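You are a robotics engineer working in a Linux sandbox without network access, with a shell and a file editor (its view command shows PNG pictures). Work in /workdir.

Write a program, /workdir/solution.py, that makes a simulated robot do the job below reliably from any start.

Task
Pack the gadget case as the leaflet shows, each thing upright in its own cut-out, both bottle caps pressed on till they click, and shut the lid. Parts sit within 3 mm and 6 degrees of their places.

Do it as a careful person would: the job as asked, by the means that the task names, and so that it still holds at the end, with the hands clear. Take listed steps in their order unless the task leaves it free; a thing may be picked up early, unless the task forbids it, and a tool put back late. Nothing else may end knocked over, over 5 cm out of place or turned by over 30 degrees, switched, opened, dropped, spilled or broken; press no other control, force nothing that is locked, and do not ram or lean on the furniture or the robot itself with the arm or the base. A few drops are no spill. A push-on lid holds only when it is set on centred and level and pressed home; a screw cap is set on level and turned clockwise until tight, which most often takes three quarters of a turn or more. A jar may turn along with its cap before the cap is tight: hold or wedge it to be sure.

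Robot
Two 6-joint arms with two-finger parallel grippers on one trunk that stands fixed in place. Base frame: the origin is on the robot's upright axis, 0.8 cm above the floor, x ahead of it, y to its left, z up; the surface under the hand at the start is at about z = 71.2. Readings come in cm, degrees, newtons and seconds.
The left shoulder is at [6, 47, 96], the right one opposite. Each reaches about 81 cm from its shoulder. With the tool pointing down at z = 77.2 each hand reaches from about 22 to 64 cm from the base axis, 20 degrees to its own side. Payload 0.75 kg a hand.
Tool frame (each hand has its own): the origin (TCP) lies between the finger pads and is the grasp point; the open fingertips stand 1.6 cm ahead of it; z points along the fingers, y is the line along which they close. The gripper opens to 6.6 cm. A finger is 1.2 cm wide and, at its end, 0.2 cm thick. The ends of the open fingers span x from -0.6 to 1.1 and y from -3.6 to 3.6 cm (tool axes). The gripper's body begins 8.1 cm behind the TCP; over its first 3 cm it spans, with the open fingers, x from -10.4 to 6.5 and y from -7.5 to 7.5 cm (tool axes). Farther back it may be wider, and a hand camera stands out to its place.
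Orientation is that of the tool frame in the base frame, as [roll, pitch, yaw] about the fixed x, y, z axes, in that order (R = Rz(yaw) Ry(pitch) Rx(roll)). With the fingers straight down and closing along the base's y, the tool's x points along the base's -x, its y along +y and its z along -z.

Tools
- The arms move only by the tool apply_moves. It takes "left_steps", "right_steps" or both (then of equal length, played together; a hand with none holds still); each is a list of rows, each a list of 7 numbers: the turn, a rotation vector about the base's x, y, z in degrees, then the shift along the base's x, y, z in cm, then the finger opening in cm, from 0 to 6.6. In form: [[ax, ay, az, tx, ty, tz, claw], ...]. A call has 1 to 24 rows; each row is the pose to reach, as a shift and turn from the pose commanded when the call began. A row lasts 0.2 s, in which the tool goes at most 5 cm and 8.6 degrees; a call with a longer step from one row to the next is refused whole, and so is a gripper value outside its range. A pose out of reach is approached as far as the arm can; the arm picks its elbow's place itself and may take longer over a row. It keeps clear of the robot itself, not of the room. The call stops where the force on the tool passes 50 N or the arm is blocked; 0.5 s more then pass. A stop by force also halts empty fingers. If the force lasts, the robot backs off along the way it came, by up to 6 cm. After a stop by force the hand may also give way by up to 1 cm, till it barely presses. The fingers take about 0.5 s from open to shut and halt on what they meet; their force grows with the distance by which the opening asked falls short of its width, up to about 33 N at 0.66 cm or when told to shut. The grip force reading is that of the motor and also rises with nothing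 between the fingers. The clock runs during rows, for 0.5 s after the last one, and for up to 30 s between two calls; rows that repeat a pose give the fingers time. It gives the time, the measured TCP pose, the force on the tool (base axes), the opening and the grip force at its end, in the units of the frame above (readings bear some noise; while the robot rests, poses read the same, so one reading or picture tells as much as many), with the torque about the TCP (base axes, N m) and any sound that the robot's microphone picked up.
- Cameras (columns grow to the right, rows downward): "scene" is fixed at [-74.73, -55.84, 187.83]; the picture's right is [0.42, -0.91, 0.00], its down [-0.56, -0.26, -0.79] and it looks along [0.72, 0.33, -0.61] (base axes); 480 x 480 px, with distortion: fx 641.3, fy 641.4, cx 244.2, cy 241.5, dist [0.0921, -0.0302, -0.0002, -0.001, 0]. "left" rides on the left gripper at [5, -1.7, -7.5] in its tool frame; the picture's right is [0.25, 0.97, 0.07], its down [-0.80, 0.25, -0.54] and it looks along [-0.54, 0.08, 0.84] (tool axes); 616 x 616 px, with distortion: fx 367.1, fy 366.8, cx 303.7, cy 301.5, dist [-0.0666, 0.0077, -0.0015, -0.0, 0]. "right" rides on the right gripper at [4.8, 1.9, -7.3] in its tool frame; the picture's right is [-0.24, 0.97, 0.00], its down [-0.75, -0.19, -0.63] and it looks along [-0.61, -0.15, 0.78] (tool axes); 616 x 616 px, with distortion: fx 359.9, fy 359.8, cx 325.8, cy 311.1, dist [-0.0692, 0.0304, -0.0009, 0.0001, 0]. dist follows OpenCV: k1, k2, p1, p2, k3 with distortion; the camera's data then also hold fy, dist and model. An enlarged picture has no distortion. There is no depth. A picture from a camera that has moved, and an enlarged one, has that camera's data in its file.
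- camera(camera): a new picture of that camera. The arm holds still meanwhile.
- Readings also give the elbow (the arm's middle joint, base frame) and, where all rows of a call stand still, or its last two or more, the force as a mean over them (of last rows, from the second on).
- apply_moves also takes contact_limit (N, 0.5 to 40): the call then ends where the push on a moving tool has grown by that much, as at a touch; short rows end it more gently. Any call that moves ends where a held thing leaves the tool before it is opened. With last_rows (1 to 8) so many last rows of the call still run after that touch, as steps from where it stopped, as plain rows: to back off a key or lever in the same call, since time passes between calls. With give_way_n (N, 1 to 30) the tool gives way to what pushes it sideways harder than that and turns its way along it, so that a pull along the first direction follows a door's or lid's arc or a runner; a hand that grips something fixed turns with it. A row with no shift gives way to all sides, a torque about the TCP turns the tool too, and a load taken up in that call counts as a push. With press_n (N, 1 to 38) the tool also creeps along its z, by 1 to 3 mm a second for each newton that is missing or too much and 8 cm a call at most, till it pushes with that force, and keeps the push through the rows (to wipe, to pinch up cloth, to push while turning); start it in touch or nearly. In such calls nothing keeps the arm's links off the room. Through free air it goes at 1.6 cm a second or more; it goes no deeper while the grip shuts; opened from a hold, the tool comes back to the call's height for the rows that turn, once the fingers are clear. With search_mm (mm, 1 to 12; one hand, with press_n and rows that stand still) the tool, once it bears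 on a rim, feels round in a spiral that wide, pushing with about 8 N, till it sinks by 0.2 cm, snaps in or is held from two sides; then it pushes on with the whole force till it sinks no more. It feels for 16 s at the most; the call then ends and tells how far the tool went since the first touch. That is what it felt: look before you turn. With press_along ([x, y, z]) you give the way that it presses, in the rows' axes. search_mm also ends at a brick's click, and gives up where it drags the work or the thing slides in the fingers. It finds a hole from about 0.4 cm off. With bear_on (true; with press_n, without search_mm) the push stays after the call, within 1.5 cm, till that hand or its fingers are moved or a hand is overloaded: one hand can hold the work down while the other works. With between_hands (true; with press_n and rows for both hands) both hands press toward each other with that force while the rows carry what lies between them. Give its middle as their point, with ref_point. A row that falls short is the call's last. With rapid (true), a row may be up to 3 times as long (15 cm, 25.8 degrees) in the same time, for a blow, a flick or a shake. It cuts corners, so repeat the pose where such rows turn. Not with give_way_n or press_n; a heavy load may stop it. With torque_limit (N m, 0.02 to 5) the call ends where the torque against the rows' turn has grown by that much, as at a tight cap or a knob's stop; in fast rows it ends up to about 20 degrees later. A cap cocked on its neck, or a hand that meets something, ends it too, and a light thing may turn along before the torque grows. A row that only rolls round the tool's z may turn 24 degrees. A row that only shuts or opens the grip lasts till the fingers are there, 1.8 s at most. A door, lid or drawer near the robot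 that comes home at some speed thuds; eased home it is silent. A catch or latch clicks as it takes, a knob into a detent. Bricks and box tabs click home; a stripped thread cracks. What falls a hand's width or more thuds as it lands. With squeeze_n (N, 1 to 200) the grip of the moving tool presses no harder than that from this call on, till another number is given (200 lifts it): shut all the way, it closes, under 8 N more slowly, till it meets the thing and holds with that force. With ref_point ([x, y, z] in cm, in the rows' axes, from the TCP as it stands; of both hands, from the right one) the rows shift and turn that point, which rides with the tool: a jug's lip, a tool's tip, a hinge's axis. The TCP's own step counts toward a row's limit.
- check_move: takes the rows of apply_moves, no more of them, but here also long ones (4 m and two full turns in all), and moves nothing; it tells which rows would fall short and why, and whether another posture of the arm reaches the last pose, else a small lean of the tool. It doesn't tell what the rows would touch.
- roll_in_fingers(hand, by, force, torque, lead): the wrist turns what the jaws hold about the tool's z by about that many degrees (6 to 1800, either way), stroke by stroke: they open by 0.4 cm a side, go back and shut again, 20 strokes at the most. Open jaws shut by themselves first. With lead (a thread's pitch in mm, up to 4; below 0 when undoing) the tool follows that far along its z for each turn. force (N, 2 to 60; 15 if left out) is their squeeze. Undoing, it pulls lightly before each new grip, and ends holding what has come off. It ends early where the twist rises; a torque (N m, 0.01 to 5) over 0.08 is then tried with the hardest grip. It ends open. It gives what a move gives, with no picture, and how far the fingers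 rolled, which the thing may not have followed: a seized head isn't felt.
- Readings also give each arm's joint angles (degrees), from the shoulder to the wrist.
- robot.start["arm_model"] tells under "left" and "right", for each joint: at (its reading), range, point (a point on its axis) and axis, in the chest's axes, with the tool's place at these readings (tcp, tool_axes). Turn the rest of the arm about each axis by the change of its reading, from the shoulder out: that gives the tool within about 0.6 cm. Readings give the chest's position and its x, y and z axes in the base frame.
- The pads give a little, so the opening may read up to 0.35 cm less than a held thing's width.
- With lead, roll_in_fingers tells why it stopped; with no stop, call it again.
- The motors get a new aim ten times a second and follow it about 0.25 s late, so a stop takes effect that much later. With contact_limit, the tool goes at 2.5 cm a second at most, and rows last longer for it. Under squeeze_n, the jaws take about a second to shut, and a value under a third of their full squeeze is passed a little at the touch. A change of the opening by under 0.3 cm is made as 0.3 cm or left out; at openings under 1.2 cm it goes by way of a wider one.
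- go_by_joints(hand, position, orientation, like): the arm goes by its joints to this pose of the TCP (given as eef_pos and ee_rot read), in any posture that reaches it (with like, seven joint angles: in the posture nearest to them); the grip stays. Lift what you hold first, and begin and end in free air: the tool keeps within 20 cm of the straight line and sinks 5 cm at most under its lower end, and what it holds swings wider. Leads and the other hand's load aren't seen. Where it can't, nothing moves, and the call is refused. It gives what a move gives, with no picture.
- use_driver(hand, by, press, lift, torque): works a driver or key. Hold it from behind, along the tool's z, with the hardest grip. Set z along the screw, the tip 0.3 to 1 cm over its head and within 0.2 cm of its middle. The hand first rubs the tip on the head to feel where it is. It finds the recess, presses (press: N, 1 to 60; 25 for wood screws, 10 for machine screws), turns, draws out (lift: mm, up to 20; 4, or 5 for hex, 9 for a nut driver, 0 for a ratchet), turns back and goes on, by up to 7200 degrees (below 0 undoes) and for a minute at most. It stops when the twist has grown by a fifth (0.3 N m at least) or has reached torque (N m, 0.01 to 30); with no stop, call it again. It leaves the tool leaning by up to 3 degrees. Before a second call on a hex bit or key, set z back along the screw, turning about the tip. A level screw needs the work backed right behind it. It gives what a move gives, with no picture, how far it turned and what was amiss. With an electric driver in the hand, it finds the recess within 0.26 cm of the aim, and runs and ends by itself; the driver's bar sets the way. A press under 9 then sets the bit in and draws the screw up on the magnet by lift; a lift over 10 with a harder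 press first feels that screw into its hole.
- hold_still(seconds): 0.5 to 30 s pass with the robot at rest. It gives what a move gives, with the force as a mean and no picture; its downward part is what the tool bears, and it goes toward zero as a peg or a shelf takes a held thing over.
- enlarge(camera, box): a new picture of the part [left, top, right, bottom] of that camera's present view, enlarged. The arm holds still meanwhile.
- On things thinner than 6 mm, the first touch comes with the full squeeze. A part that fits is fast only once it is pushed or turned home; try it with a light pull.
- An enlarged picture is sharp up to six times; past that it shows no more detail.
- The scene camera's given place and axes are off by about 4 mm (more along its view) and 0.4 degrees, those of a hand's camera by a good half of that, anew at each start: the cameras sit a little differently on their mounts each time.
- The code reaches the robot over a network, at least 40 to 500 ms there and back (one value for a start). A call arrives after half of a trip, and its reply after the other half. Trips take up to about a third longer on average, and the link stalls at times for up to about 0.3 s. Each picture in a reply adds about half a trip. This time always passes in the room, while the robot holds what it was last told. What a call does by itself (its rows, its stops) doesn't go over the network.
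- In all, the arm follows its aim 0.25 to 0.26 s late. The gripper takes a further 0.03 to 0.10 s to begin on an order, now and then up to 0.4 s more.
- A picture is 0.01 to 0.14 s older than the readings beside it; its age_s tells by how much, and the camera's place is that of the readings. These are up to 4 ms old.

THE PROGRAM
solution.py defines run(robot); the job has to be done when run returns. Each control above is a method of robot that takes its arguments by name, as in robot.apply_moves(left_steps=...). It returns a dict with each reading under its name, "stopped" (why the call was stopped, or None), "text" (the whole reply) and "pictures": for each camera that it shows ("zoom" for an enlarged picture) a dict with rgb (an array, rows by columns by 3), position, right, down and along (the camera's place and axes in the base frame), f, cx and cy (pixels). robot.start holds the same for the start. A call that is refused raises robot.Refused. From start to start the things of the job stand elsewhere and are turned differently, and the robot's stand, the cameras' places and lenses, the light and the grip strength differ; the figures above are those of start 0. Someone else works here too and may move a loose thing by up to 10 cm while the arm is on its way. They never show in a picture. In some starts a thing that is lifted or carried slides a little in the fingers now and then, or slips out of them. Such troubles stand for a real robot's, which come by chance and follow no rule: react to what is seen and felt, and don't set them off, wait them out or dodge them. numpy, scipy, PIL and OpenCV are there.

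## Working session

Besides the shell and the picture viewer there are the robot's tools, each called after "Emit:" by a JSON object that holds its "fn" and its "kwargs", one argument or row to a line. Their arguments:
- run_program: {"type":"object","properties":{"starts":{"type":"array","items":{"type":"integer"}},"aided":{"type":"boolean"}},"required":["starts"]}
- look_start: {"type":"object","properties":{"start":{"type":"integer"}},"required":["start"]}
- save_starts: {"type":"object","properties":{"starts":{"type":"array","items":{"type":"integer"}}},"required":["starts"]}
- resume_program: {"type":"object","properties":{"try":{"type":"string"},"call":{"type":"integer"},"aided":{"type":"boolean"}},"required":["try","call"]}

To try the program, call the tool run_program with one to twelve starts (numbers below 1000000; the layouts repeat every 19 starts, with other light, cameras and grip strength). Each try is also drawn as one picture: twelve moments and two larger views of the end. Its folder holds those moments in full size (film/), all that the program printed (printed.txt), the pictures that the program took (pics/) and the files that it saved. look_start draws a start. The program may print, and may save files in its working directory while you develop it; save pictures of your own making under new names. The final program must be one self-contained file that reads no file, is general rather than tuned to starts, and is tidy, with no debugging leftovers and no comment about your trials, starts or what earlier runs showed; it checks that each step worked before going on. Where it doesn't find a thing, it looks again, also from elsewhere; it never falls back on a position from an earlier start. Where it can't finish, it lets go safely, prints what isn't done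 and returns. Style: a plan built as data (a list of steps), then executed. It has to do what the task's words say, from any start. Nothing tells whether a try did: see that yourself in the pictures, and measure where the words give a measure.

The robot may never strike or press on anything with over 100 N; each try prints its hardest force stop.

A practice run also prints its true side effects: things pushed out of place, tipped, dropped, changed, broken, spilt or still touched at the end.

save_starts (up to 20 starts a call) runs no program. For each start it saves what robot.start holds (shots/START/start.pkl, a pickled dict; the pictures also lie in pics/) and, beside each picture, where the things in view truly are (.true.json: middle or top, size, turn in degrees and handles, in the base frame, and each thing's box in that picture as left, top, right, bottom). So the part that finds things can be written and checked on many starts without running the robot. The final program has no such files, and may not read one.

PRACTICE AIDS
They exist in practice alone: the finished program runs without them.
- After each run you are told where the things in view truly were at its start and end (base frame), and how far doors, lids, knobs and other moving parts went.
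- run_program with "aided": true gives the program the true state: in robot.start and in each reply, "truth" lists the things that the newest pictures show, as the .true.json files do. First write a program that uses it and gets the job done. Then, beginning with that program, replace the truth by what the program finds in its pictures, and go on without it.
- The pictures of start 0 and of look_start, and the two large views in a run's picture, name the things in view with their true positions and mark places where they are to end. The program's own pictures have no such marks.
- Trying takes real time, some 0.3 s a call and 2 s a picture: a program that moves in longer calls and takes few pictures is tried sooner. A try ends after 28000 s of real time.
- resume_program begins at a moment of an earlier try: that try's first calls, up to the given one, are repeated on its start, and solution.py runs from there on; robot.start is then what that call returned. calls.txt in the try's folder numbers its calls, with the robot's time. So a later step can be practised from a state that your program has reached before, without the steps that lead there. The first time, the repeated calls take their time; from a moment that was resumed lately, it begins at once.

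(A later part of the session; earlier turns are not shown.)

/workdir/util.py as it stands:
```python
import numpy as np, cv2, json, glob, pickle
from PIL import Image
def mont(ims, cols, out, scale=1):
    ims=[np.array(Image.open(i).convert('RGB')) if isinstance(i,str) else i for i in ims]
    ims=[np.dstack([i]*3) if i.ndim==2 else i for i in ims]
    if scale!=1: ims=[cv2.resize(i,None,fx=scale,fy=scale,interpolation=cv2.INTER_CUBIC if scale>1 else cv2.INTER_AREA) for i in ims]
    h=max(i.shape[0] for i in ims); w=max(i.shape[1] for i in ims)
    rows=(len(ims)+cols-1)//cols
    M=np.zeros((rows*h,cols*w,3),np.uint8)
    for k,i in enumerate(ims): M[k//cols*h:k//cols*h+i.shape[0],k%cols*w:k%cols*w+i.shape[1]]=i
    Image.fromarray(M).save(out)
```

View /workdir/tmp/a.png

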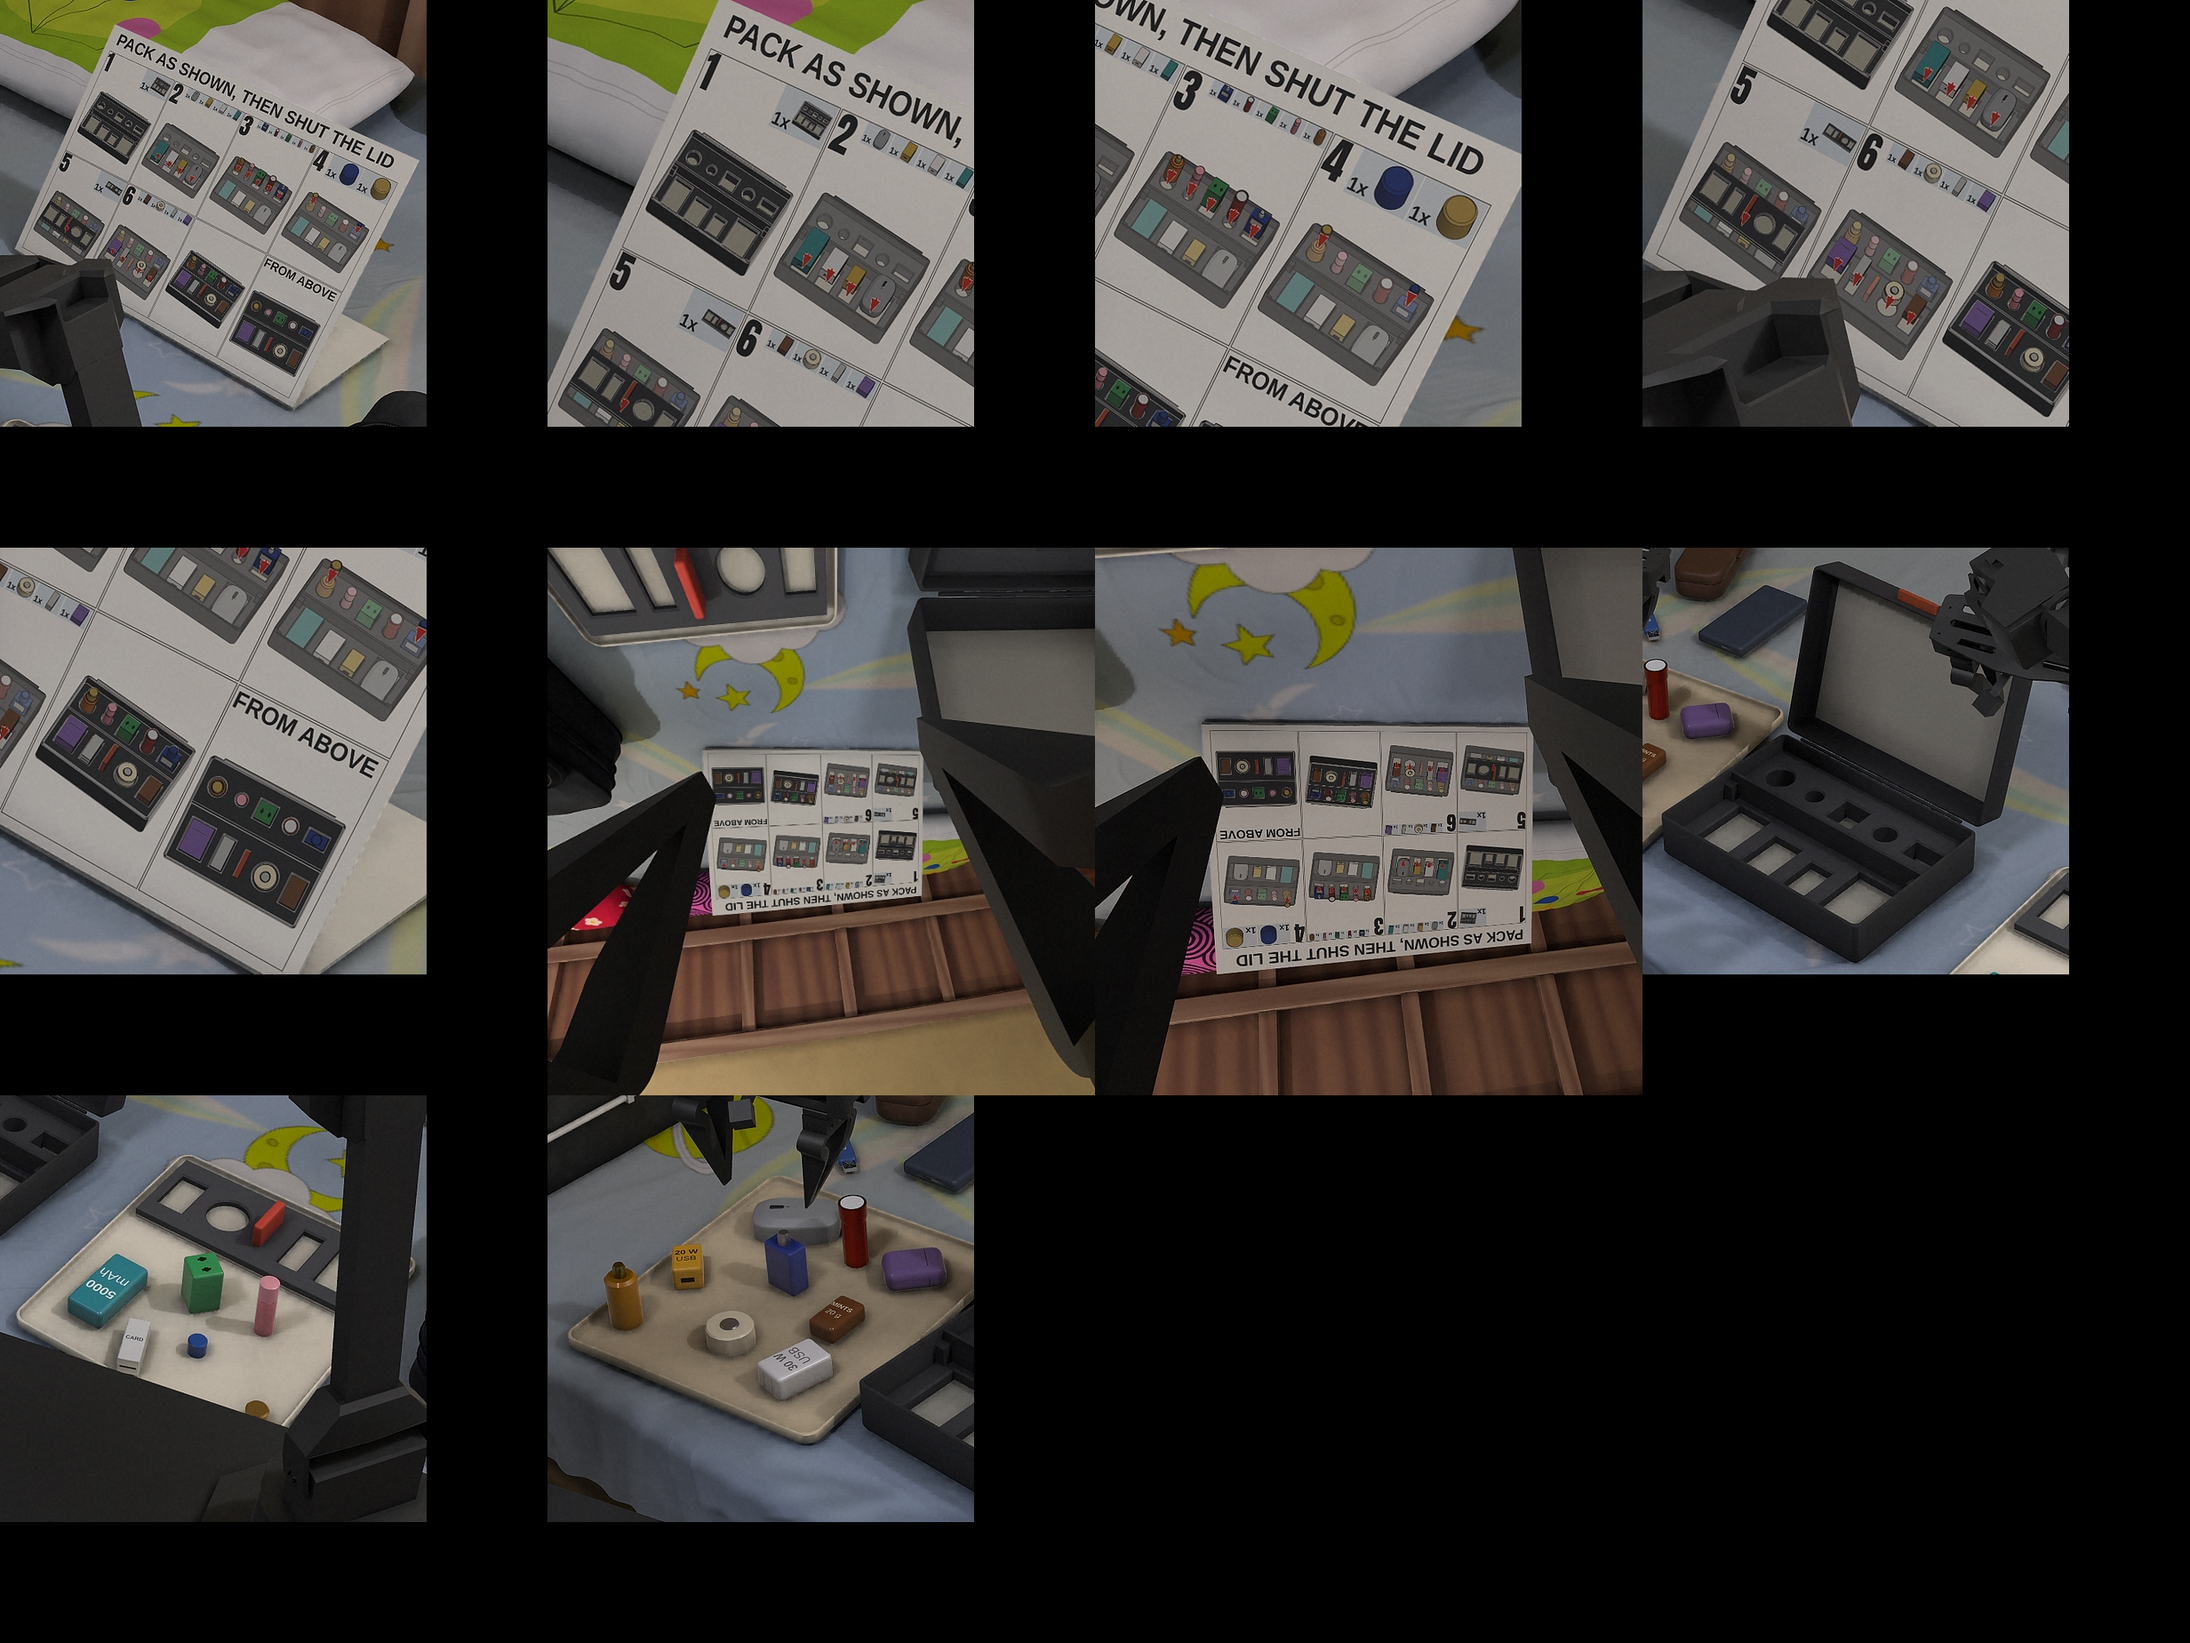

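View /workdir/runs/003_start0/film.png

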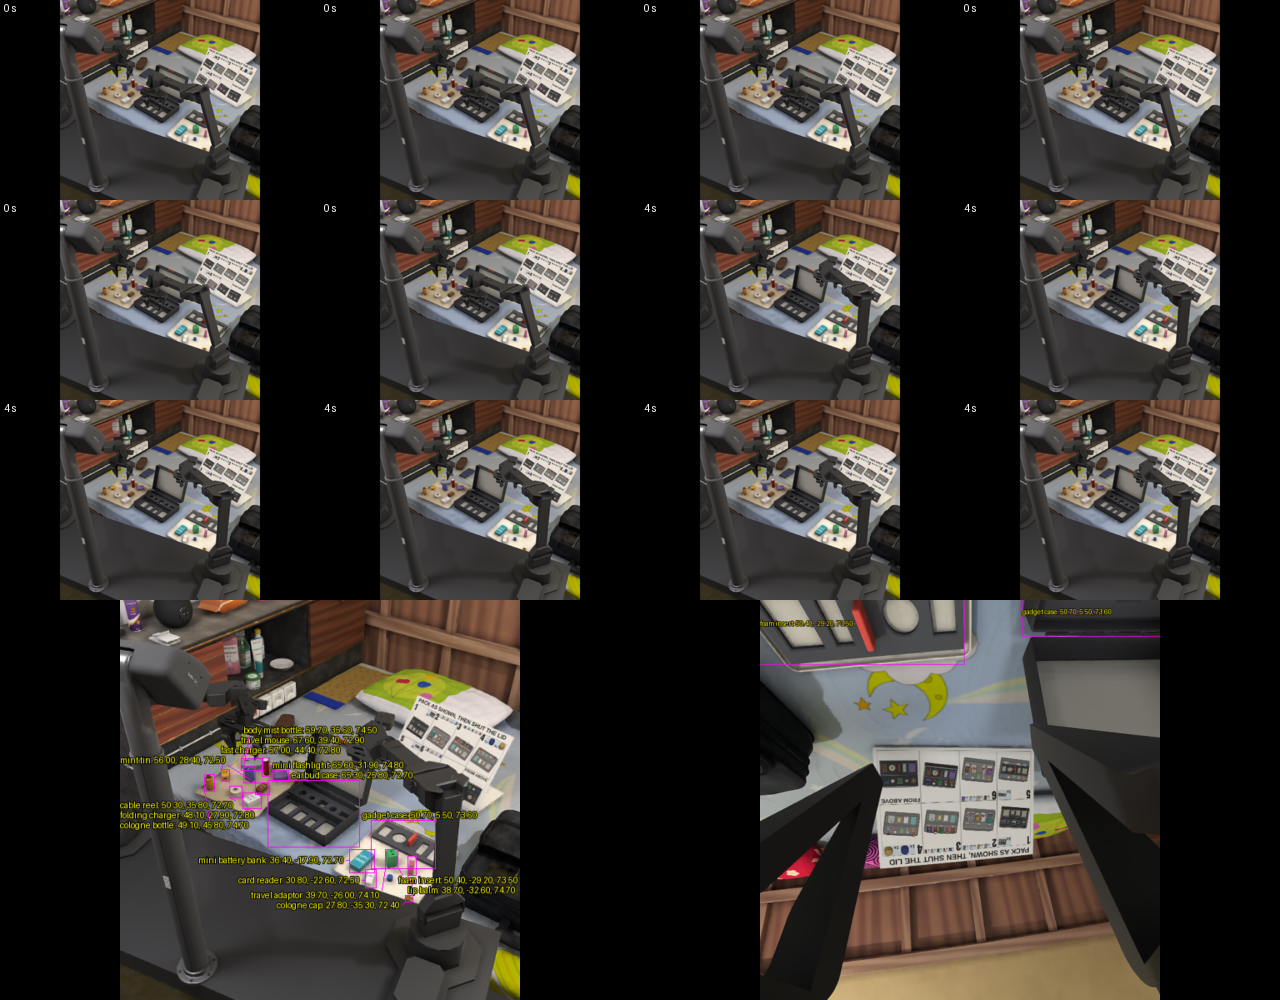

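```bash
cd /workdir; cat > lib0.py <<'E'
import numpy as np, pickle, time, cv2
from scipy.spatial.transform import Rotation as Rot
DOWN=np.diag([-1.,1,-1])
def Rz(a): return Rot.from_euler('z',a,degrees=True).as_matrix()
def Ry(a): return Rot.from_euler('y',a,degrees=True).as_matrix()
def Rx(a): return Rot.from_euler('x',a,degrees=True).as_matrix()
def ori(yaw,tilt=0): return Rz(yaw)@Ry(-tilt)@DOWN
class B:
    def __init__(s,robot):
        s.r=robot; s.st=dict(robot.start); s.log=[]; s.n=0; s.truth={}
        s.claw={'left':6.6,'right':6.6}; s.cams=dict(robot.start['pictures'])
        s.rec('start',{},robot.start)
        s.cmd={h:s.pose(h) for h in ('left','right')}
        s.mount={}
        for h in ('left','right'):
            if h in s.cams:
                c=s.cams[h]; p,R=s.pose(h); s.mount[h]=(R.T@(c['position']-p),R.T@np.array([c['right'],c['down'],c['along']]).T)
    def rec(s,name,kw,r):
        d={k:v for k,v in r.items() if k!='pictures'}
        d['pictures']={c:{k:v for k,v in p.items() if k!='rgb'} for c,p in r.get('pictures',{}).items()}
        for t in r.get('truth') or []: s.truth[t['name']]=t
        if 'left_eef_pos' in r: s.st=d
        s.log.append(dict(n=s.n,call=name,kw=kw,r=d,st=s.st,cmd=dict(getattr(s,'cmd',{}))))
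    def call(s,name,**kw):
        s.n+=1
        r=getattr(s.r,name)(**kw); s.rec(name,kw,r); return r
    def save(s): pickle.dump(s.log,open('log.pkl','wb'))
    def pose(s,h): return np.array(s.st[h+'_eef_pos'],float),Rot.from_euler('xyz',s.st[h+'_ee_rot'],degrees=True).as_matrix()
    def go(s,h,p,R=None,claw=None,step=3.5,hold=0,**kw):
        p0,R0=s.cmd[h]
        R=R0 if R is None else R
        if claw is not None: s.claw[h]=claw
        d=np.array(p,float)-p0; w=Rot.from_matrix(R@R0.T).as_rotvec(degrees=True)
        n=max(1,int(np.ceil(max(np.linalg.norm(d)/step,np.linalg.norm(w)/8))))
        k=int(np.ceil(n/(24-hold))); m=int(np.ceil(n/k))
        for j in range(k):
            rows=[[*(w/k*i/m),*(d/k*i/m),s.claw[h]] for i in list(range(1,m+1))+[m]*hold]
            r=s.call('apply_moves',**{h+'_steps':np.array(rows).tolist()},**kw)
            if r['stopped']: print('STOP',r['stopped'])
        s.cmd[h]=(np.array(p,float),R); return r
    def cam(s,c):
        k=dict(s.cams[c])
        if c!='scene':
            p,R=s.pose(c); k['position']=p+R@s.mount[c][0]; k['right'],k['down'],k['along']=(R@s.mount[c][1]).T
        return k
    def proj(s,c,P):
        k=s.cam(c); R=np.array([k['right'],k['down'],k['along']])
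        X=(np.atleast_2d(P)-k['position'])@R.T
        K=np.array([[k['f'],0,k['cx']],[0,k['fy'],k['cy']],[0,0,1]])
        return cv2.projectPoints(X,np.zeros(3),np.zeros(3),K,np.array(k['dist'],float))[0][:,0],X[:,2]
    def zoom(s,c,P,rad):
        uv,z=s.proj(c,np.array(P,float)); W=480 if c=='scene' else 616
        h=min(W/2,max(W/12,rad/z[0]*s.cams[c]['f'])); u,v=np.clip(uv[0],h,W-h)
        return s.call('enlarge',camera=c,box=[int(u-h),int(v-h),int(u-h)+int(2*h),int(v-h)+int(2*h)])
    def look(s,h,target,yaw,tilt,dist,off=(0,-0.3)):
        R=ori(yaw,tilt); t,Rc=s.mount[h]; d=R@Rc@np.array([off[0],off[1],1]); d/=np.linalg.norm(d)
        return s.go(h,np.array(target)-d*dist-R@t,R,hold=1)
E
cat lib0.py > solution.py; cat >> solution.py <<'E'
def run(robot):
    b=B(robot)
    c=b.truth['gadget case']; C=np.array(c['centre']); yaw=c['yaw']+90
    b.go('left',[35,40,102],ori(0))
    b.go('right',[55,-22,106],ori(0,20),hold=1)
    b.call('camera',camera='right')
    b.call('enlarge',camera='right',box=[108,108,508,508])
    b.zoom('scene',C+[4,0,5],20)
    b.look('right',C,yaw,-10,27,off=(0,-0.35))
    b.call('camera',camera='right')
    b.save()
E
```

```text
(no output)
```

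Emit:
{"fn": "run_program", "kwargs": {
  "starts": [0,1,2,3,4,5,6,7,8,9,10,11],
  "aided": true
}}

```text
start 0: the program ran to its end; ended at 6 s after 7 calls; force stops 0; side effects: none; picture: runs/004_start0/film.png
truly, at the start (base frame, cm): gadget case middle [50.7, 5.5, 73.6], turned -106.0 degrees; foam insert middle [50.4, -29.2, 73.5], turned 77.0 degrees; mini battery bank middle [36.4, -17.9, 72.7], turned 75.0 degrees; folding charger middle [48.1, 27.9, 72.8], turned 65.0 degrees; fast charger middle [57.0, 44.4, 72.8], turned -58.0 degrees; travel mouse middle [67.6, 39.4, 72.9], turned 24.0 degrees; cologne bottle middle [49.1, 45.8, 74.7], turned -40.0 degrees; lip balm middle [38.7, -32.6, 74.7], turned 17.0 degrees; travel adaptor middle [39.7, -26.0, 74.1], turned 37.0 degrees; mini flashlight middle [65.6, 31.9, 74.8], turned 80.0 degrees; body mist bottle middle [59.7, 35.6, 74.5], turned 74.0 degrees; earbud case middle [65.3, 25.8, 72.7], turned -145.0 degrees; card reader middle [30.8, -22.6, 72.5], turned -81.0 degrees; cable reel middle [50.3, 35.8, 72.7], turned -65.0 degrees; mint tin middle [56.0, 28.4, 72.5], turned -100.0 degrees; cologne cap middle [27.8, -35.3, 72.4], turned 114.0 degrees
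truly, at the end (base frame, cm): gadget case middle [50.7, 5.5, 73.6], turned -106.0 degrees; foam insert middle [50.4, -29.2, 73.5], turned 77.0 degrees; mini battery bank middle [36.4, -17.9, 72.7], turned 75.0 degrees; folding charger middle [48.1, 27.9, 72.8], turned 65.0 degrees; fast charger middle [57.0, 44.4, 72.8], turned -58.0 degrees; travel mouse middle [67.6, 39.4, 72.9], turned 24.0 degrees; cologne bottle middle [49.1, 45.8, 74.7], turned -40.0 degrees; lip balm middle [38.7, -32.6, 74.7], turned 17.0 degrees; travel adaptor middle [39.7, -26.0, 74.1], turned 37.0 degrees; mini flashlight middle [65.6, 31.9, 74.8], turned 80.0 degrees; body mist bottle middle [59.7, 35.6, 74.5], turned 74.0 degrees; earbud case middle [65.3, 25.8, 72.7], turned -145.0 degrees; card reader middle [30.8, -22.6, 72.5], turned -81.0 degrees; cable reel middle [50.3, 35.8, 72.7], turned -65.0 degrees; mint tin middle [56.0, 28.4, 72.5], turned -100.0 degrees; cologne cap middle [27.8, -35.3, 72.4], turned 114.0 degrees

start 1: the program ran to its end; ended at 9 s after 7 calls; force stops 0; side effects: none; picture: runs/004_start1/film.png
truly, at the start (base frame, cm): gadget case middle [42.9, 2.0, 73.7], turned -87.0 degrees; foam insert middle [54.8, -27.8, 73.7], turned 95.0 degrees; mini battery bank middle [40.4, -19.5, 72.9], turned 93.0 degrees; folding charger middle [31.7, 26.9, 73.0], turned 42.0 degrees; fast charger middle [36.6, 44.1, 73.0], turned 26.0 degrees; travel mouse middle [48.2, 41.8, 73.1], turned -9.0 degrees; cologne bottle middle [47.9, 33.2, 74.9], turned 33.0 degrees; lip balm middle [44.0, -34.1, 74.9], turned -120.0 degrees; travel adaptor middle [42.3, -28.9, 74.3], turned -24.0 degrees; body mist bottle middle [38.8, 34.8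, 74.7], turned 131.0 degrees; earbud case middle [49.7, 27.2, 72.9], turned 144.0 degrees; card reader middle [34.4, -25.4, 72.7], turned -137.0 degrees; cable reel middle [31.8, 34.8, 72.8], turned -119.0 degrees; mint tin middle [38.4, 28.1, 72.7], turned 140.0 degrees; cologne cap middle [35.7, -35.7, 72.6], turned 78.0 degrees; mist cap middle [40.4, -38.1, 72.6], turned 98.0 degrees
truly, at the end (base frame, cm): gadget case middle [42.9, 2.0, 73.7], turned -87.0 degrees; foam insert middle [54.8, -27.8, 73.7], turned 95.0 degrees; mini battery bank middle [40.4, -19.5, 72.9], turned 93.0 degrees; folding charger middle [31.7, 26.9, 73.0], turned 42.0 degrees; fast charger middle [36.6, 44.1, 73.0], turned 26.0 degrees; travel mouse middle [48.2, 41.8, 73.1], turned -9.0 degrees; cologne bottle middle [47.9, 33.2, 74.9], turned 33.0 degrees; lip balm middle [44.0, -34.1, 74.9], turned -120.0 degrees; travel adaptor middle [42.3, -28.9, 74.3], turned -24.0 degrees; mini flashlight middle [27.4, 43.7, 75.0], turned -156.0 degrees; body mist bottle middle [38.8, 34.8, 74.7], turned 131.0 degrees; earbud case middle [49.7, 27.2, 72.9], turned 144.0 degrees; card reader middle [34.4, -25.4, 72.7], turned -137.0 degrees; cable reel middle [31.8, 34.8, 72.8], turned -119.0 degrees; mint tin middle [38.4, 28.1, 72.7], turned 140.0 degrees; cologne cap middle [35.7, -35.7, 72.6], turned 78.0 degrees

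start 2: the program ran to its end; ended at 7 s after 7 calls; force stops 0; side effects: none; picture: runs/004_start2/film.png
truly, at the start (base frame, cm): gadget case middle [46.3, 5.3, 73.8], turned -85.0 degrees; foam insert middle [61.5, -22.6, 73.8], turned 98.0 degrees; mini battery bank middle [45.8, -16.4, 73.0], turned 58.0 degrees; folding charger middle [35.0, 28.0, 73.1], turned -156.0 degrees; fast charger middle [40.5, 46.0, 73.1], turned -110.0 degrees; travel mouse middle [47.5, 49.2, 73.2], turned -131.0 degrees; cologne bottle middle [51.2, -22.4, 75.0], turned -15.0 degrees; lip balm middle [49.8, -30.1, 75.0], turned -113.0 degrees; travel adaptor middle [29.7, 42.0, 74.3], turned 91.0 degrees; mini flashlight middle [51.6, 38.1, 75.1], turned 139.0 degrees; body mist bottle middle [39.9, 38.4, 74.8], turned 0.0 degrees; earbud case middle [50.5, 32.2, 73.0], turned -172.0 degrees; card reader middle [42.3, -21.4, 72.9], turned -30.0 degrees; cable reel middle [32.3, 37.2, 73.0], turned 64.0 degrees; mint tin middle [41.1, 29.2, 72.9], turned -49.0 degrees; cologne cap middle [43.5, -37.5, 72.7], turned 99.0 degrees
truly, at the end (base frame, cm): gadget case middle [46.3, 5.3, 73.8], turned -85.0 degrees; foam insert middle [61.5, -22.6, 73.8], turned 98.0 degrees; mini battery bank middle [45.8, -16.4, 73.0], turned 58.0 degrees; folding charger middle [35.0, 28.0, 73.1], turned -156.0 degrees; fast charger middle [40.5, 46.0, 73.1], turned -110.0 degrees; travel mouse middle [47.5, 49.2, 73.2], turned -131.0 degrees; cologne bottle middle [51.2, -22.4, 75.0], turned -15.0 degrees; lip balm middle [49.8, -30.1, 75.0], turned -113.0 degrees; travel adaptor middle [29.7, 42.0, 74.3], turned 91.0 degrees; mini flashlight middle [51.6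, 38.1, 75.1], turned 139.0 degrees; body mist bottle middle [39.9, 38.4, 74.8], turned 0.0 degrees; earbud case middle [50.5, 32.2, 73.0], turned -172.0 degrees; card reader middle [42.3, -21.4, 72.9], turned -30.0 degrees; cable reel middle [32.3, 37.2, 73.0], turned 64.0 degrees; mint tin middle [41.1, 29.2, 72.9], turned -49.0 degrees; cologne cap middle [43.5, -37.5, 72.7], turned 99.0 degrees

start 3: the program ran to its end; ended at 9 s after 7 calls; force stops 0; side effects: none; picture: runs/004_start3/film.png
truly, at the start (base frame, cm): gadget case middle [41.2, -9.6, 73.9], turned -83.0 degrees; foam insert middle [49.7, -42.0, 73.8], turned 87.0 degrees; mini battery bank middle [35.4, -31.4, 73.0], turned 79.0 degrees; folding charger middle [37.8, 18.2, 73.1], turned 50.0 degrees; fast charger middle [45.7, 33.3, 73.1], turned 13.0 degrees; travel mouse middle [55.6, 30.4, 73.2], turned -42.0 degrees; cologne bottle middle [38.6, -41.8, 75.0], turned 84.0 degrees; lip balm middle [37.2, -46.3, 75.0], turned -46.0 degrees; travel adaptor middle [41.4, 31.1, 74.3], turned -66.0 degrees; mini flashlight middle [56.7, 23.5, 75.1], turned -172.0 degrees; body mist bottle middle [49.5, 21.7, 74.8], turned -59.0 degrees; earbud case middle [54.4, 13.0, 73.0], turned -12.0 degrees; card reader middle [30.4, -36.4, 72.8], turned -142.0 degrees; cable reel middle [41.1, 23.7, 73.0], turned 74.0 degrees; mint tin middle [47.1, 16.0, 72.8], turned -107.0 degrees; cologne cap middle [28.8, -52.9, 72.7], turned -163.0 degrees
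truly, at the end (base frame, cm): gadget case middle [41.2, -9.6, 73.9], turned -83.0 degrees; foam insert middle [49.7, -42.0, 73.8], turned 87.0 degrees; mini battery bank middle [35.4, -31.4, 73.0], turned 79.0 degrees; folding charger middle [37.8, 18.2, 73.1], turned 50.0 degrees; fast charger middle [45.7, 33.3, 73.1], turned 13.0 degrees; travel mouse middle [55.6, 30.4, 73.2], turned -42.0 degrees; cologne bottle middle [38.6, -41.8, 75.0], turned 84.0 degrees; lip balm middle [37.2, -46.3, 75.0], turned -46.0 degrees; travel adaptor middle [41.4, 31.1, 74.3], turned -66.0 degrees; mini flashlight middle [56.7, 23.5, 75.1], turned -172.0 degrees; earbud case middle [54.4, 13.0, 73.0], turned -12.0 degrees; card reader middle [30.4, -36.4, 72.8], turned -142.0 degrees; cable reel middle [41.1, 23.7, 73.0], turned 74.0 degrees; mint tin middle [47.1, 16.0, 72.8], turned -107.0 degrees; cologne cap middle [28.8, -52.9, 72.7], turned -163.0 degrees; mist cap middle [30.4, -43.7, 72.7], turned 85.0 degrees

start 4: the program ran to its end; ended at 6 s after 7 calls; force stops 0; side effects: none; picture: runs/004_start4/film.png
truly, at the start (base frame, cm): gadget case middle [47.3, 3.5, 73.7], turned -90.0 degrees; foam insert middle [51.7, -28.4, 73.6], turned 86.0 degrees; mini battery bank middle [37.7, -17.5, 72.8], turned 4.0 degrees; folding charger middle [39.8, 24.3, 72.9], turned -44.0 degrees; fast charger middle [48.3, 44.6, 72.9], turned 28.0 degrees; travel mouse middle [55.1, 41.7, 73.0], turned 143.0 degrees; cologne bottle middle [55.9, 32.4, 74.9], turned 95.0 degrees; lip balm middle [43.9, -32.3, 74.9], turned 98.0 degrees; travel adaptor middle [41.1, -24.2, 74.2], turned 102.0 degrees; mini flashlight middle [41.1, 44.3, 75.0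], turned -32.0 degrees; body mist bottle middle [48.9, 36.5, 74.7], turned 40.0 degrees; earbud case middle [54.4, 24.7, 72.8], turned -140.0 degrees; card reader middle [35.3, -25.4, 72.6], turned -79.0 degrees; cable reel middle [38.0, 36.0, 72.8], turned -118.0 degrees; mint tin middle [45.7, 27.1, 72.6], turned -176.0 degrees; cologne cap middle [33.7, -40.0, 72.5], turned 159.0 degrees
truly, at the end (base frame, cm): gadget case middle [47.3, 3.5, 73.7], turned -90.0 degrees; foam insert middle [51.7, -28.4, 73.6], turned 86.0 degrees; mini battery bank middle [37.7, -17.5, 72.8], turned 4.0 degrees; folding charger middle [39.8, 24.3, 72.9], turned -44.0 degrees; fast charger middle [48.3, 44.6, 72.9], turned 28.0 degrees; travel mouse middle [55.1, 41.7, 73.0], turned 143.0 degrees; cologne bottle middle [55.9, 32.4, 74.9], turned 95.0 degrees; lip balm middle [43.9, -32.3, 74.9], turned 98.0 degrees; travel adaptor middle [41.1, -24.2, 74.2], turned 102.0 degrees; mini flashlight middle [41.1, 44.3, 75.0], turned -32.0 degrees; body mist bottle middle [48.9, 36.5, 74.7], turned 40.0 degrees; earbud case middle [54.4, 24.7, 72.8], turned -140.0 degrees; card reader middle [35.3, -25.4, 72.6], turned -79.0 degrees; cable reel middle [38.0, 36.0, 72.8], turned -118.0 degrees; mint tin middle [45.7, 27.1, 72.6], turned -176.0 degrees; cologne cap middle [33.7, -40.0, 72.5], turned 159.0 degrees

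start 5: the program ran to its end; ended at 10 s after 7 calls; force stops 0; side effects: none; picture: runs/004_start5/film.png
truly, at the start (base frame, cm): gadget case middle [46.3, 1.4, 73.6], turned -97.0 degrees; foam insert middle [56.4, -30.8, 73.6], turned 90.0 degrees; mini battery bank middle [40.8, -23.1, 72.8], turned -48.0 degrees; folding charger middle [38.8, 25.5, 72.9], turned -54.0 degrees; fast charger middle [44.8, 44.8, 72.9], turned 129.0 degrees; travel mouse middle [57.2, 42.2, 73.0], turned -166.0 degrees; cologne bottle middle [58.4, 32.2, 74.8], turned 27.0 degrees; lip balm middle [45.7, -36.4, 74.8], turned -55.0 degrees; travel adaptor middle [45.0, -30.1, 74.2], turned 72.0 degrees; mini flashlight middle [36.8, 44.1, 74.9], turned -18.0 degrees; body mist bottle middle [49.4, 31.8, 74.6], turned 48.0 degrees; earbud case middle [55.0, 25.8, 72.8], turned -128.0 degrees; card reader middle [36.8, -29.8, 72.6], turned 51.0 degrees; cable reel middle [38.0, 35.5, 72.7], turned 90.0 degrees; mint tin middle [47.3, 27.3, 72.6], turned -126.0 degrees; cologne cap middle [39.5, -39.6, 72.5], turned 109.0 degrees
truly, at the end (base frame, cm): gadget case middle [46.3, 1.4, 73.6], turned -97.0 degrees; foam insert middle [56.4, -30.8, 73.6], turned 90.0 degrees; mini battery bank middle [40.8, -23.1, 72.8], turned -48.0 degrees; folding charger middle [38.8, 25.5, 72.9], turned -54.0 degrees; fast charger middle [44.8, 44.8, 72.9], turned 129.0 degrees; travel mouse middle [57.2, 42.2, 73.0], turned -166.0 degrees; cologne bottle middle [58.4, 32.2, 74.8], turned 27.0 degrees; lip balm middle [45.7, -36.4, 74.8], turned -55.0 degrees; travel adaptor middle [45.0, -30.1, 74.2], turned 72.0 degrees; mini flashlight middle [36.8,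 44.1, 74.9], turned -18.0 degrees; body mist bottle middle [49.4, 31.8, 74.6], turned 48.0 degrees; earbud case middle [55.0, 25.8, 72.8], turned -128.0 degrees; card reader middle [36.8, -29.8, 72.6], turned 51.0 degrees; cable reel middle [38.0, 35.5, 72.7], turned 90.0 degrees; mint tin middle [47.3, 27.3, 72.6], turned -126.0 degrees; cologne cap middle [39.5, -39.6, 72.5], turned 109.0 degrees

start 6: the program ran to its end; ended at 6 s after 7 calls; force stops 0; side effects: none; picture: runs/004_start6/film.png
truly, at the start (base frame, cm): gadget case middle [50.0, 2.8, 75.3], turned -98.0 degrees; foam insert middle [62.1, -28.7, 75.2], turned 91.0 degrees; mini battery bank middle [46.6, -16.6, 74.5], turned -132.0 degrees; folding charger middle [45.1, 24.2, 74.6], turned 90.0 degrees; fast charger middle [57.7, 41.4, 74.6], turned 90.0 degrees; travel mouse middle [66.4, 42.1, 74.7], turned 88.0 degrees; cologne bottle middle [46.2, 40.3, 76.4], turned 140.0 degrees; lip balm middle [52.8, -31.4, 76.4], turned -22.0 degrees; travel adaptor middle [51.5, -22.2, 75.8], turned 51.0 degrees; mini flashlight middle [68.0, 31.4, 76.5], turned -153.0 degrees; body mist bottle middle [55.8, 33.9, 76.3], turned -36.0 degrees; earbud case middle [62.8, 21.6, 74.5], turned 171.0 degrees; card reader middle [43.2, -22.7, 74.3], turned 20.0 degrees; cable reel middle [45.5, 34.7, 74.4], turned 120.0 degrees; mint tin middle [52.2, 23.8, 74.3], turned -86.0 degrees; cologne cap middle [40.8, -35.8, 74.1], turned -72.0 degrees
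truly, at the end (base frame, cm): gadget case middle [50.0, 2.8, 75.3], turned -98.0 degrees; foam insert middle [62.1, -28.7, 75.2], turned 91.0 degrees; mini battery bank middle [46.6, -16.6, 74.5], turned -132.0 degrees; folding charger middle [45.1, 24.2, 74.6], turned 90.0 degrees; fast charger middle [57.7, 41.4, 74.6], turned 90.0 degrees; travel mouse middle [66.4, 42.1, 74.7], turned 88.0 degrees; cologne bottle middle [46.2, 40.3, 76.4], turned 140.0 degrees; lip balm middle [52.8, -31.4, 76.4], turned -22.0 degrees; travel adaptor middle [51.5, -22.2, 75.8], turned 51.0 degrees; mini flashlight middle [68.0, 31.4, 76.5], turned -153.0 degrees; body mist bottle middle [55.8, 33.9, 76.3], turned -36.0 degrees; earbud case middle [62.8, 21.6, 74.5], turned 171.0 degrees; card reader middle [43.2, -22.7, 74.3], turned 20.0 degrees; cable reel middle [45.5, 34.7, 74.4], turned 120.0 degrees; mint tin middle [52.2, 23.8, 74.3], turned -86.0 degrees; cologne cap middle [40.8, -35.8, 74.1], turned -72.0 degrees

start 7: the program ran to its end; ended at 8 s after 7 calls; force stops 0; side effects: none; picture: runs/004_start7/film.png
truly, at the start (base frame, cm): gadget case middle [45.8, 6.9, 75.2], turned -105.0 degrees; foam insert middle [50.9, -25.4, 75.1], turned 82.0 degrees; mini battery bank middle [39.1, -16.0, 74.3], turned -78.0 degrees; folding charger middle [43.2, 30.4, 74.4], turned 81.0 degrees; fast charger middle [51.0, 45.7, 74.4], turned -19.0 degrees; travel mouse middle [61.0, 42.3, 74.5], turned 104.0 degrees; cologne bottle middle [42.8, -25.9, 76.3], turned 155.0 degrees; lip balm middle [42.0, -30.5, 76.3], turned 149.0 degrees; travel adaptor middle [42.6, 47.0, 75.6], turned 72.0 degrees; mini flashlight middle [59.6, 35.5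, 76.4], turned -21.0 degrees; body mist bottle middle [51.8, 36.6, 76.1], turned -75.0 degrees; earbud case middle [58.7, 29.4, 74.3], turned -174.0 degrees; card reader middle [36.6, -25.5, 74.1], turned -47.0 degrees; cable reel middle [45.2, 37.2, 74.2], turned 111.0 degrees; mint tin middle [49.9, 29.8, 74.1], turned -25.0 degrees; cologne cap middle [33.7, -32.8, 74.0], turned -20.0 degrees
truly, at the end (base frame, cm): gadget case middle [45.8, 6.9, 75.2], turned -105.0 degrees; foam insert middle [50.9, -25.4, 75.1], turned 82.0 degrees; mini battery bank middle [39.1, -16.0, 74.3], turned -78.0 degrees; folding charger middle [43.2, 30.4, 74.4], turned 81.0 degrees; fast charger middle [51.0, 45.7, 74.4], turned -19.0 degrees; travel mouse middle [61.0, 42.3, 74.5], turned 104.0 degrees; cologne bottle middle [42.8, -25.9, 76.3], turned 155.0 degrees; lip balm middle [42.0, -30.5, 76.3], turned 149.0 degrees; travel adaptor middle [42.6, 47.0, 75.6], turned 72.0 degrees; mini flashlight middle [59.6, 35.5, 76.4], turned -21.0 degrees; body mist bottle middle [51.8, 36.6, 76.1], turned -75.0 degrees; earbud case middle [58.7, 29.4, 74.3], turned -174.0 degrees; card reader middle [36.6, -25.5, 74.1], turned -47.0 degrees; cable reel middle [45.2, 37.2, 74.2], turned 111.0 degrees; mint tin middle [49.9, 29.8, 74.1], turned -25.0 degrees; cologne cap middle [33.7, -32.8, 74.0], turned -20.0 degrees

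start 8: the program ran to its end; ended at 9 s after 7 calls; force stops 0; side effects: none; picture: runs/004_start8/film.png
truly, at the start (base frame, cm): gadget case middle [51.8, -7.1, 75.0], turned -89.0 degrees; foam insert middle [61.0, -37.7, 74.9], turned 104.0 degrees; mini battery bank middle [45.1, -31.2, 74.2], turned 6.0 degrees; folding charger middle [40.1, 15.9, 74.3], turned 99.0 degrees; fast charger middle [45.8, 31.5, 74.3], turned -42.0 degrees; travel mouse middle [57.0, 34.8, 74.4], turned -123.0 degrees; cologne bottle middle [58.0, 22.0, 76.1], turned 130.0 degrees; lip balm middle [52.3, -42.7, 76.2], turned -41.0 degrees; travel adaptor middle [49.4, -38.1, 75.5], turned -88.0 degrees; mini flashlight middle [39.4, 31.0, 76.3], turned 6.0 degrees; body mist bottle middle [50.7, 23.8, 76.0], turned 9.0 degrees; earbud case middle [59.2, 14.2, 74.2], turned -68.0 degrees; card reader middle [42.8, -41.2, 74.0], turned -117.0 degrees; cable reel middle [40.4, 21.5, 74.1], turned 38.0 degrees; mint tin middle [50.2, 13.0, 74.0], turned 118.0 degrees; cologne cap middle [45.9, -45.6, 73.9], turned -80.0 degrees
truly, at the end (base frame, cm): gadget case middle [51.8, -7.1, 75.0], turned -89.0 degrees; foam insert middle [61.0, -37.7, 74.9], turned 104.0 degrees; mini battery bank middle [45.1, -31.2, 74.2], turned 6.0 degrees; folding charger middle [40.1, 15.9, 74.3], turned 99.0 degrees; fast charger middle [45.8, 31.5, 74.3], turned -42.0 degrees; travel mouse middle [57.0, 34.8, 74.4], turned -123.0 degrees; cologne bottle middle [58.0, 22.0, 76.1], turned 130.0 degrees; lip balm middle [52.3, -42.7, 76.2], turned -41.0 degrees; travel adaptor middle [49.4, -38.1, 75.5], turned -88.0 degrees; mini flashlight middle [39.4, 31.0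, 76.3], turned 6.0 degrees; body mist bottle middle [50.7, 23.8, 76.0], turned 9.0 degrees; earbud case middle [59.2, 14.2, 74.2], turned -68.0 degrees; card reader middle [42.8, -41.2, 74.0], turned -117.0 degrees; cable reel middle [40.4, 21.5, 74.1], turned 38.0 degrees; mint tin middle [50.2, 13.0, 74.0], turned 118.0 degrees; cologne cap middle [45.9, -45.6, 73.9], turned -80.0 degrees

start 9: the program ran to its end; ended at 8 s after 7 calls; force stops 0; side effects: none; picture: runs/004_start9/film.png
truly, at the start (base frame, cm): gadget case middle [46.5, 5.9, 75.2], turned -77.0 degrees; foam insert middle [63.7, -20.3, 75.1], turned 111.0 degrees; mini battery bank middle [43.7, -16.7, 74.3], turned -75.0 degrees; folding charger middle [34.6, 28.7, 74.4], turned 109.0 degrees; fast charger middle [40.0, 46.1, 74.4], turned 48.0 degrees; travel mouse middle [51.0, 46.5, 74.5], turned -94.0 degrees; cologne bottle middle [52.0, 38.7, 76.3], turned -27.0 degrees; lip balm middle [58.0, -26.0, 76.4], turned 142.0 degrees; travel adaptor middle [34.3, 45.1, 75.7], turned -51.0 degrees; mini flashlight middle [53.7, -25.1, 76.5], turned -98.0 degrees; body mist bottle middle [42.6, 38.7, 76.2], turned -169.0 degrees; earbud case middle [54.0, 27.9, 74.3], turned 1.0 degrees; card reader middle [45.5, -25.0, 74.1], turned 70.0 degrees; cable reel middle [33.9, 35.0, 74.2], turned 149.0 degrees; mint tin middle [45.2, 26.3, 74.1], turned 107.0 degrees; cologne cap middle [50.1, -34.2, 73.9], turned -72.0 degrees
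truly, at the end (base frame, cm): gadget case middle [46.5, 5.9, 75.2], turned -77.0 degrees; foam insert middle [63.7, -20.3, 75.1], turned 111.0 degrees; mini battery bank middle [43.7, -16.7, 74.3], turned -75.0 degrees; folding charger middle [34.6, 28.7, 74.4], turned 109.0 degrees; fast charger middle [40.0, 46.1, 74.4], turned 48.0 degrees; travel mouse middle [51.0, 46.5, 74.5], turned -94.0 degrees; cologne bottle middle [52.0, 38.7, 76.3], turned -27.0 degrees; lip balm middle [58.0, -26.0, 76.4], turned 142.0 degrees; travel adaptor middle [34.3, 45.1, 75.7], turned -51.0 degrees; mini flashlight middle [53.7, -25.1, 76.5], turned -98.0 degrees; body mist bottle middle [42.6, 38.7, 76.2], turned -169.0 degrees; earbud case middle [54.0, 27.9, 74.3], turned 1.0 degrees; card reader middle [45.5, -25.0, 74.1], turned 70.0 degrees; cable reel middle [33.9, 35.0, 74.2], turned 149.0 degrees; mint tin middle [45.2, 26.3, 74.1], turned 107.0 degrees; cologne cap middle [50.1, -34.2, 73.9], turned -72.0 degrees

start 10: the program ran to its end; ended at 6 s after 7 calls; force stops 0; side effects: none; picture: runs/004_start10/film.png
truly, at the start (base frame, cm): gadget case middle [46.1, -8.2, 74.7], turned -94.0 degrees; foam insert middle [59.0, -38.3, 74.7], turned -85.0 degrees; mini battery bank middle [41.9, -32.0, 73.9], turned -33.0 degrees; folding charger middle [43.2, 12.2, 74.0], turned -70.0 degrees; fast charger middle [46.4, 30.5, 74.0], turned 17.0 degrees; travel mouse middle [55.7, 33.1, 74.1], turned 92.0 degrees; cologne bottle middle [55.6, 27.6, 75.9], turned -111.0 degrees; lip balm middle [49.7, -45.1, 75.9], turned -37.0 degrees; travel adaptor middle [50.1, -38.0, 75.3], turned 127.0 degrees; mini flashlight middle [37.2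, 28.8, 76.0], turned -179.0 degrees; body mist bottle middle [48.6, 23.8, 75.7], turned 113.0 degrees; earbud case middle [59.1, 16.0, 73.9], turned -166.0 degrees; card reader middle [43.3, -38.3, 73.8], turned -76.0 degrees; cable reel middle [40.6, 20.8, 73.9], turned -141.0 degrees; mint tin middle [51.8, 14.4, 73.8], turned -140.0 degrees; cologne cap middle [44.2, -42.4, 73.6], turned 47.0 degrees
truly, at the end (base frame, cm): gadget case middle [46.1, -8.2, 74.7], turned -94.0 degrees; foam insert middle [59.0, -38.3, 74.7], turned -85.0 degrees; mini battery bank middle [41.9, -32.0, 73.9], turned -33.0 degrees; folding charger middle [43.2, 12.2, 74.0], turned -70.0 degrees; fast charger middle [46.4, 30.5, 74.0], turned 17.0 degrees; travel mouse middle [55.7, 33.1, 74.1], turned 92.0 degrees; cologne bottle middle [55.6, 27.6, 75.9], turned -111.0 degrees; lip balm middle [49.7, -45.1, 75.9], turned -37.0 degrees; travel adaptor middle [50.1, -38.0, 75.3], turned 127.0 degrees; mini flashlight middle [37.2, 28.8, 76.0], turned -179.0 degrees; body mist bottle middle [48.6, 23.8, 75.7], turned 113.0 degrees; earbud case middle [59.1, 16.0, 73.9], turned -166.0 degrees; card reader middle [43.3, -38.3, 73.8], turned -76.0 degrees; cable reel middle [40.6, 20.8, 73.9], turned -141.0 degrees; mint tin middle [51.8, 14.4, 73.8], turned -140.0 degrees; cologne cap middle [44.2, -42.4, 73.6], turned 47.0 degrees

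start 11: the program ran to its end; ended at 7 s after 7 calls; force stops 0; side effects: none; picture: runs/004_start11/film.png
truly, at the start (base frame, cm): gadget case middle [48.6, 9.9, 75.1], turned -79.0 degrees; foam insert middle [62.0, -18.2, 75.1], turned 100.0 degrees; mini battery bank middle [43.0, -13.3, 74.3], turned 100.0 degrees; folding charger middle [34.8, 29.0, 74.4], turned -43.0 degrees; fast charger middle [38.0, 45.9, 74.4], turned -163.0 degrees; travel mouse middle [51.0, 49.1, 74.5], turned 141.0 degrees; cologne bottle middle [50.7, 40.7, 76.2], turned 131.0 degrees; lip balm middle [55.0, -25.4, 76.3], turned -136.0 degrees; travel adaptor middle [50.8, -21.8, 75.6], turned -128.0 degrees; mini flashlight middle [31.2, 44.2, 76.4], turned -168.0 degrees; body mist bottle middle [42.3, 39.2, 76.1], turned -27.0 degrees; earbud case middle [52.7, 32.0, 74.3], turned 100.0 degrees; card reader middle [44.3, -21.7, 74.1], turned 156.0 degrees; cable reel middle [31.1, 39.2, 74.2], turned -160.0 degrees; mint tin middle [44.4, 31.0, 74.1], turned -173.0 degrees; cologne cap middle [43.0, -28.1, 74.0], turned -176.0 degrees
truly, at the end (base frame, cm): gadget case middle [48.6, 9.9, 75.1], turned -79.0 degrees; foam insert middle [62.0, -18.2, 75.1], turned 100.0 degrees; mini battery bank middle [43.0, -13.3, 74.3], turned 100.0 degrees; folding charger middle [34.8, 29.0, 74.4], turned -43.0 degrees; fast charger middle [38.0, 45.9, 74.4], turned -163.0 degrees; travel mouse middle [51.0, 49.1, 74.5], turned 141.0 degrees; cologne bottle middle [50.7, 40.7, 76.2], turned 131.0 degrees; lip balm middle [55.0, -25.4, 76.3], turned -136.0 degrees; travel adaptor middle [50.8, -21.8, 75.6], turned -128.0 degrees; mini flashlight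 middle [31.2, 44.2, 76.4], turned -168.0 degrees; body mist bottle middle [42.3, 39.2, 76.1], turned -27.0 degrees; earbud case middle [52.7, 32.0, 74.3], turned 100.0 degrees; card reader middle [44.3, -21.7, 74.1], turned 156.0 degrees; cable reel middle [31.1, 39.2, 74.2], turned -160.0 degrees; mint tin middle [44.4, 31.0, 74.1], turned -173.0 degrees; cologne cap middle [43.0, -28.1, 74.0], turned -176.0 degrees
```

```bash
cd /workdir; ls runs
```

```text
002_start1
003_start0
004_start0
004_start1
004_start10
004_start11
004_start2
004_start3
004_start4
004_start5
004_start6
004_start7
004_start8
004_start9
```

```bash
cd /workdir; python3 -c "
from util import *
L=lambda f:np.array(Image.open(f).convert('RGB'))
mont([L(f'runs/004_start{i}/pics/004_zoom.png')[::-1,::-1][200:616,0:616] for i in range(12)],3,'tmp/a.png')
mont([L(f'runs/004_start{i}/pics/007_right.png')[::-1,::-1][200:616] for i in range(12)],3,'tmp/b.png')
"
```

```text
Traceback (most recent call last):
  File "<string>", line 4, in <module>
    mont([L(f'runs/004_start{i}/pics/004_zoom.png')[::-1,::-1][200:616,0:616] for i in range(12)],3,'tmp/a.png')
          ~^^^^^^^^^^^^^^^^^^^^^^^^^^^^^^^^^^^^^^^^
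  File "<string>", line 3, in <lambda>
    L=lambda f:np.array(Image.open(f).convert('RGB'))
                        ~~~~~~~~~~^^^
FileNotFoundError: [Errno 2] No such file or directory: 'runs/004_start3/pics/004_zoom.png'
```

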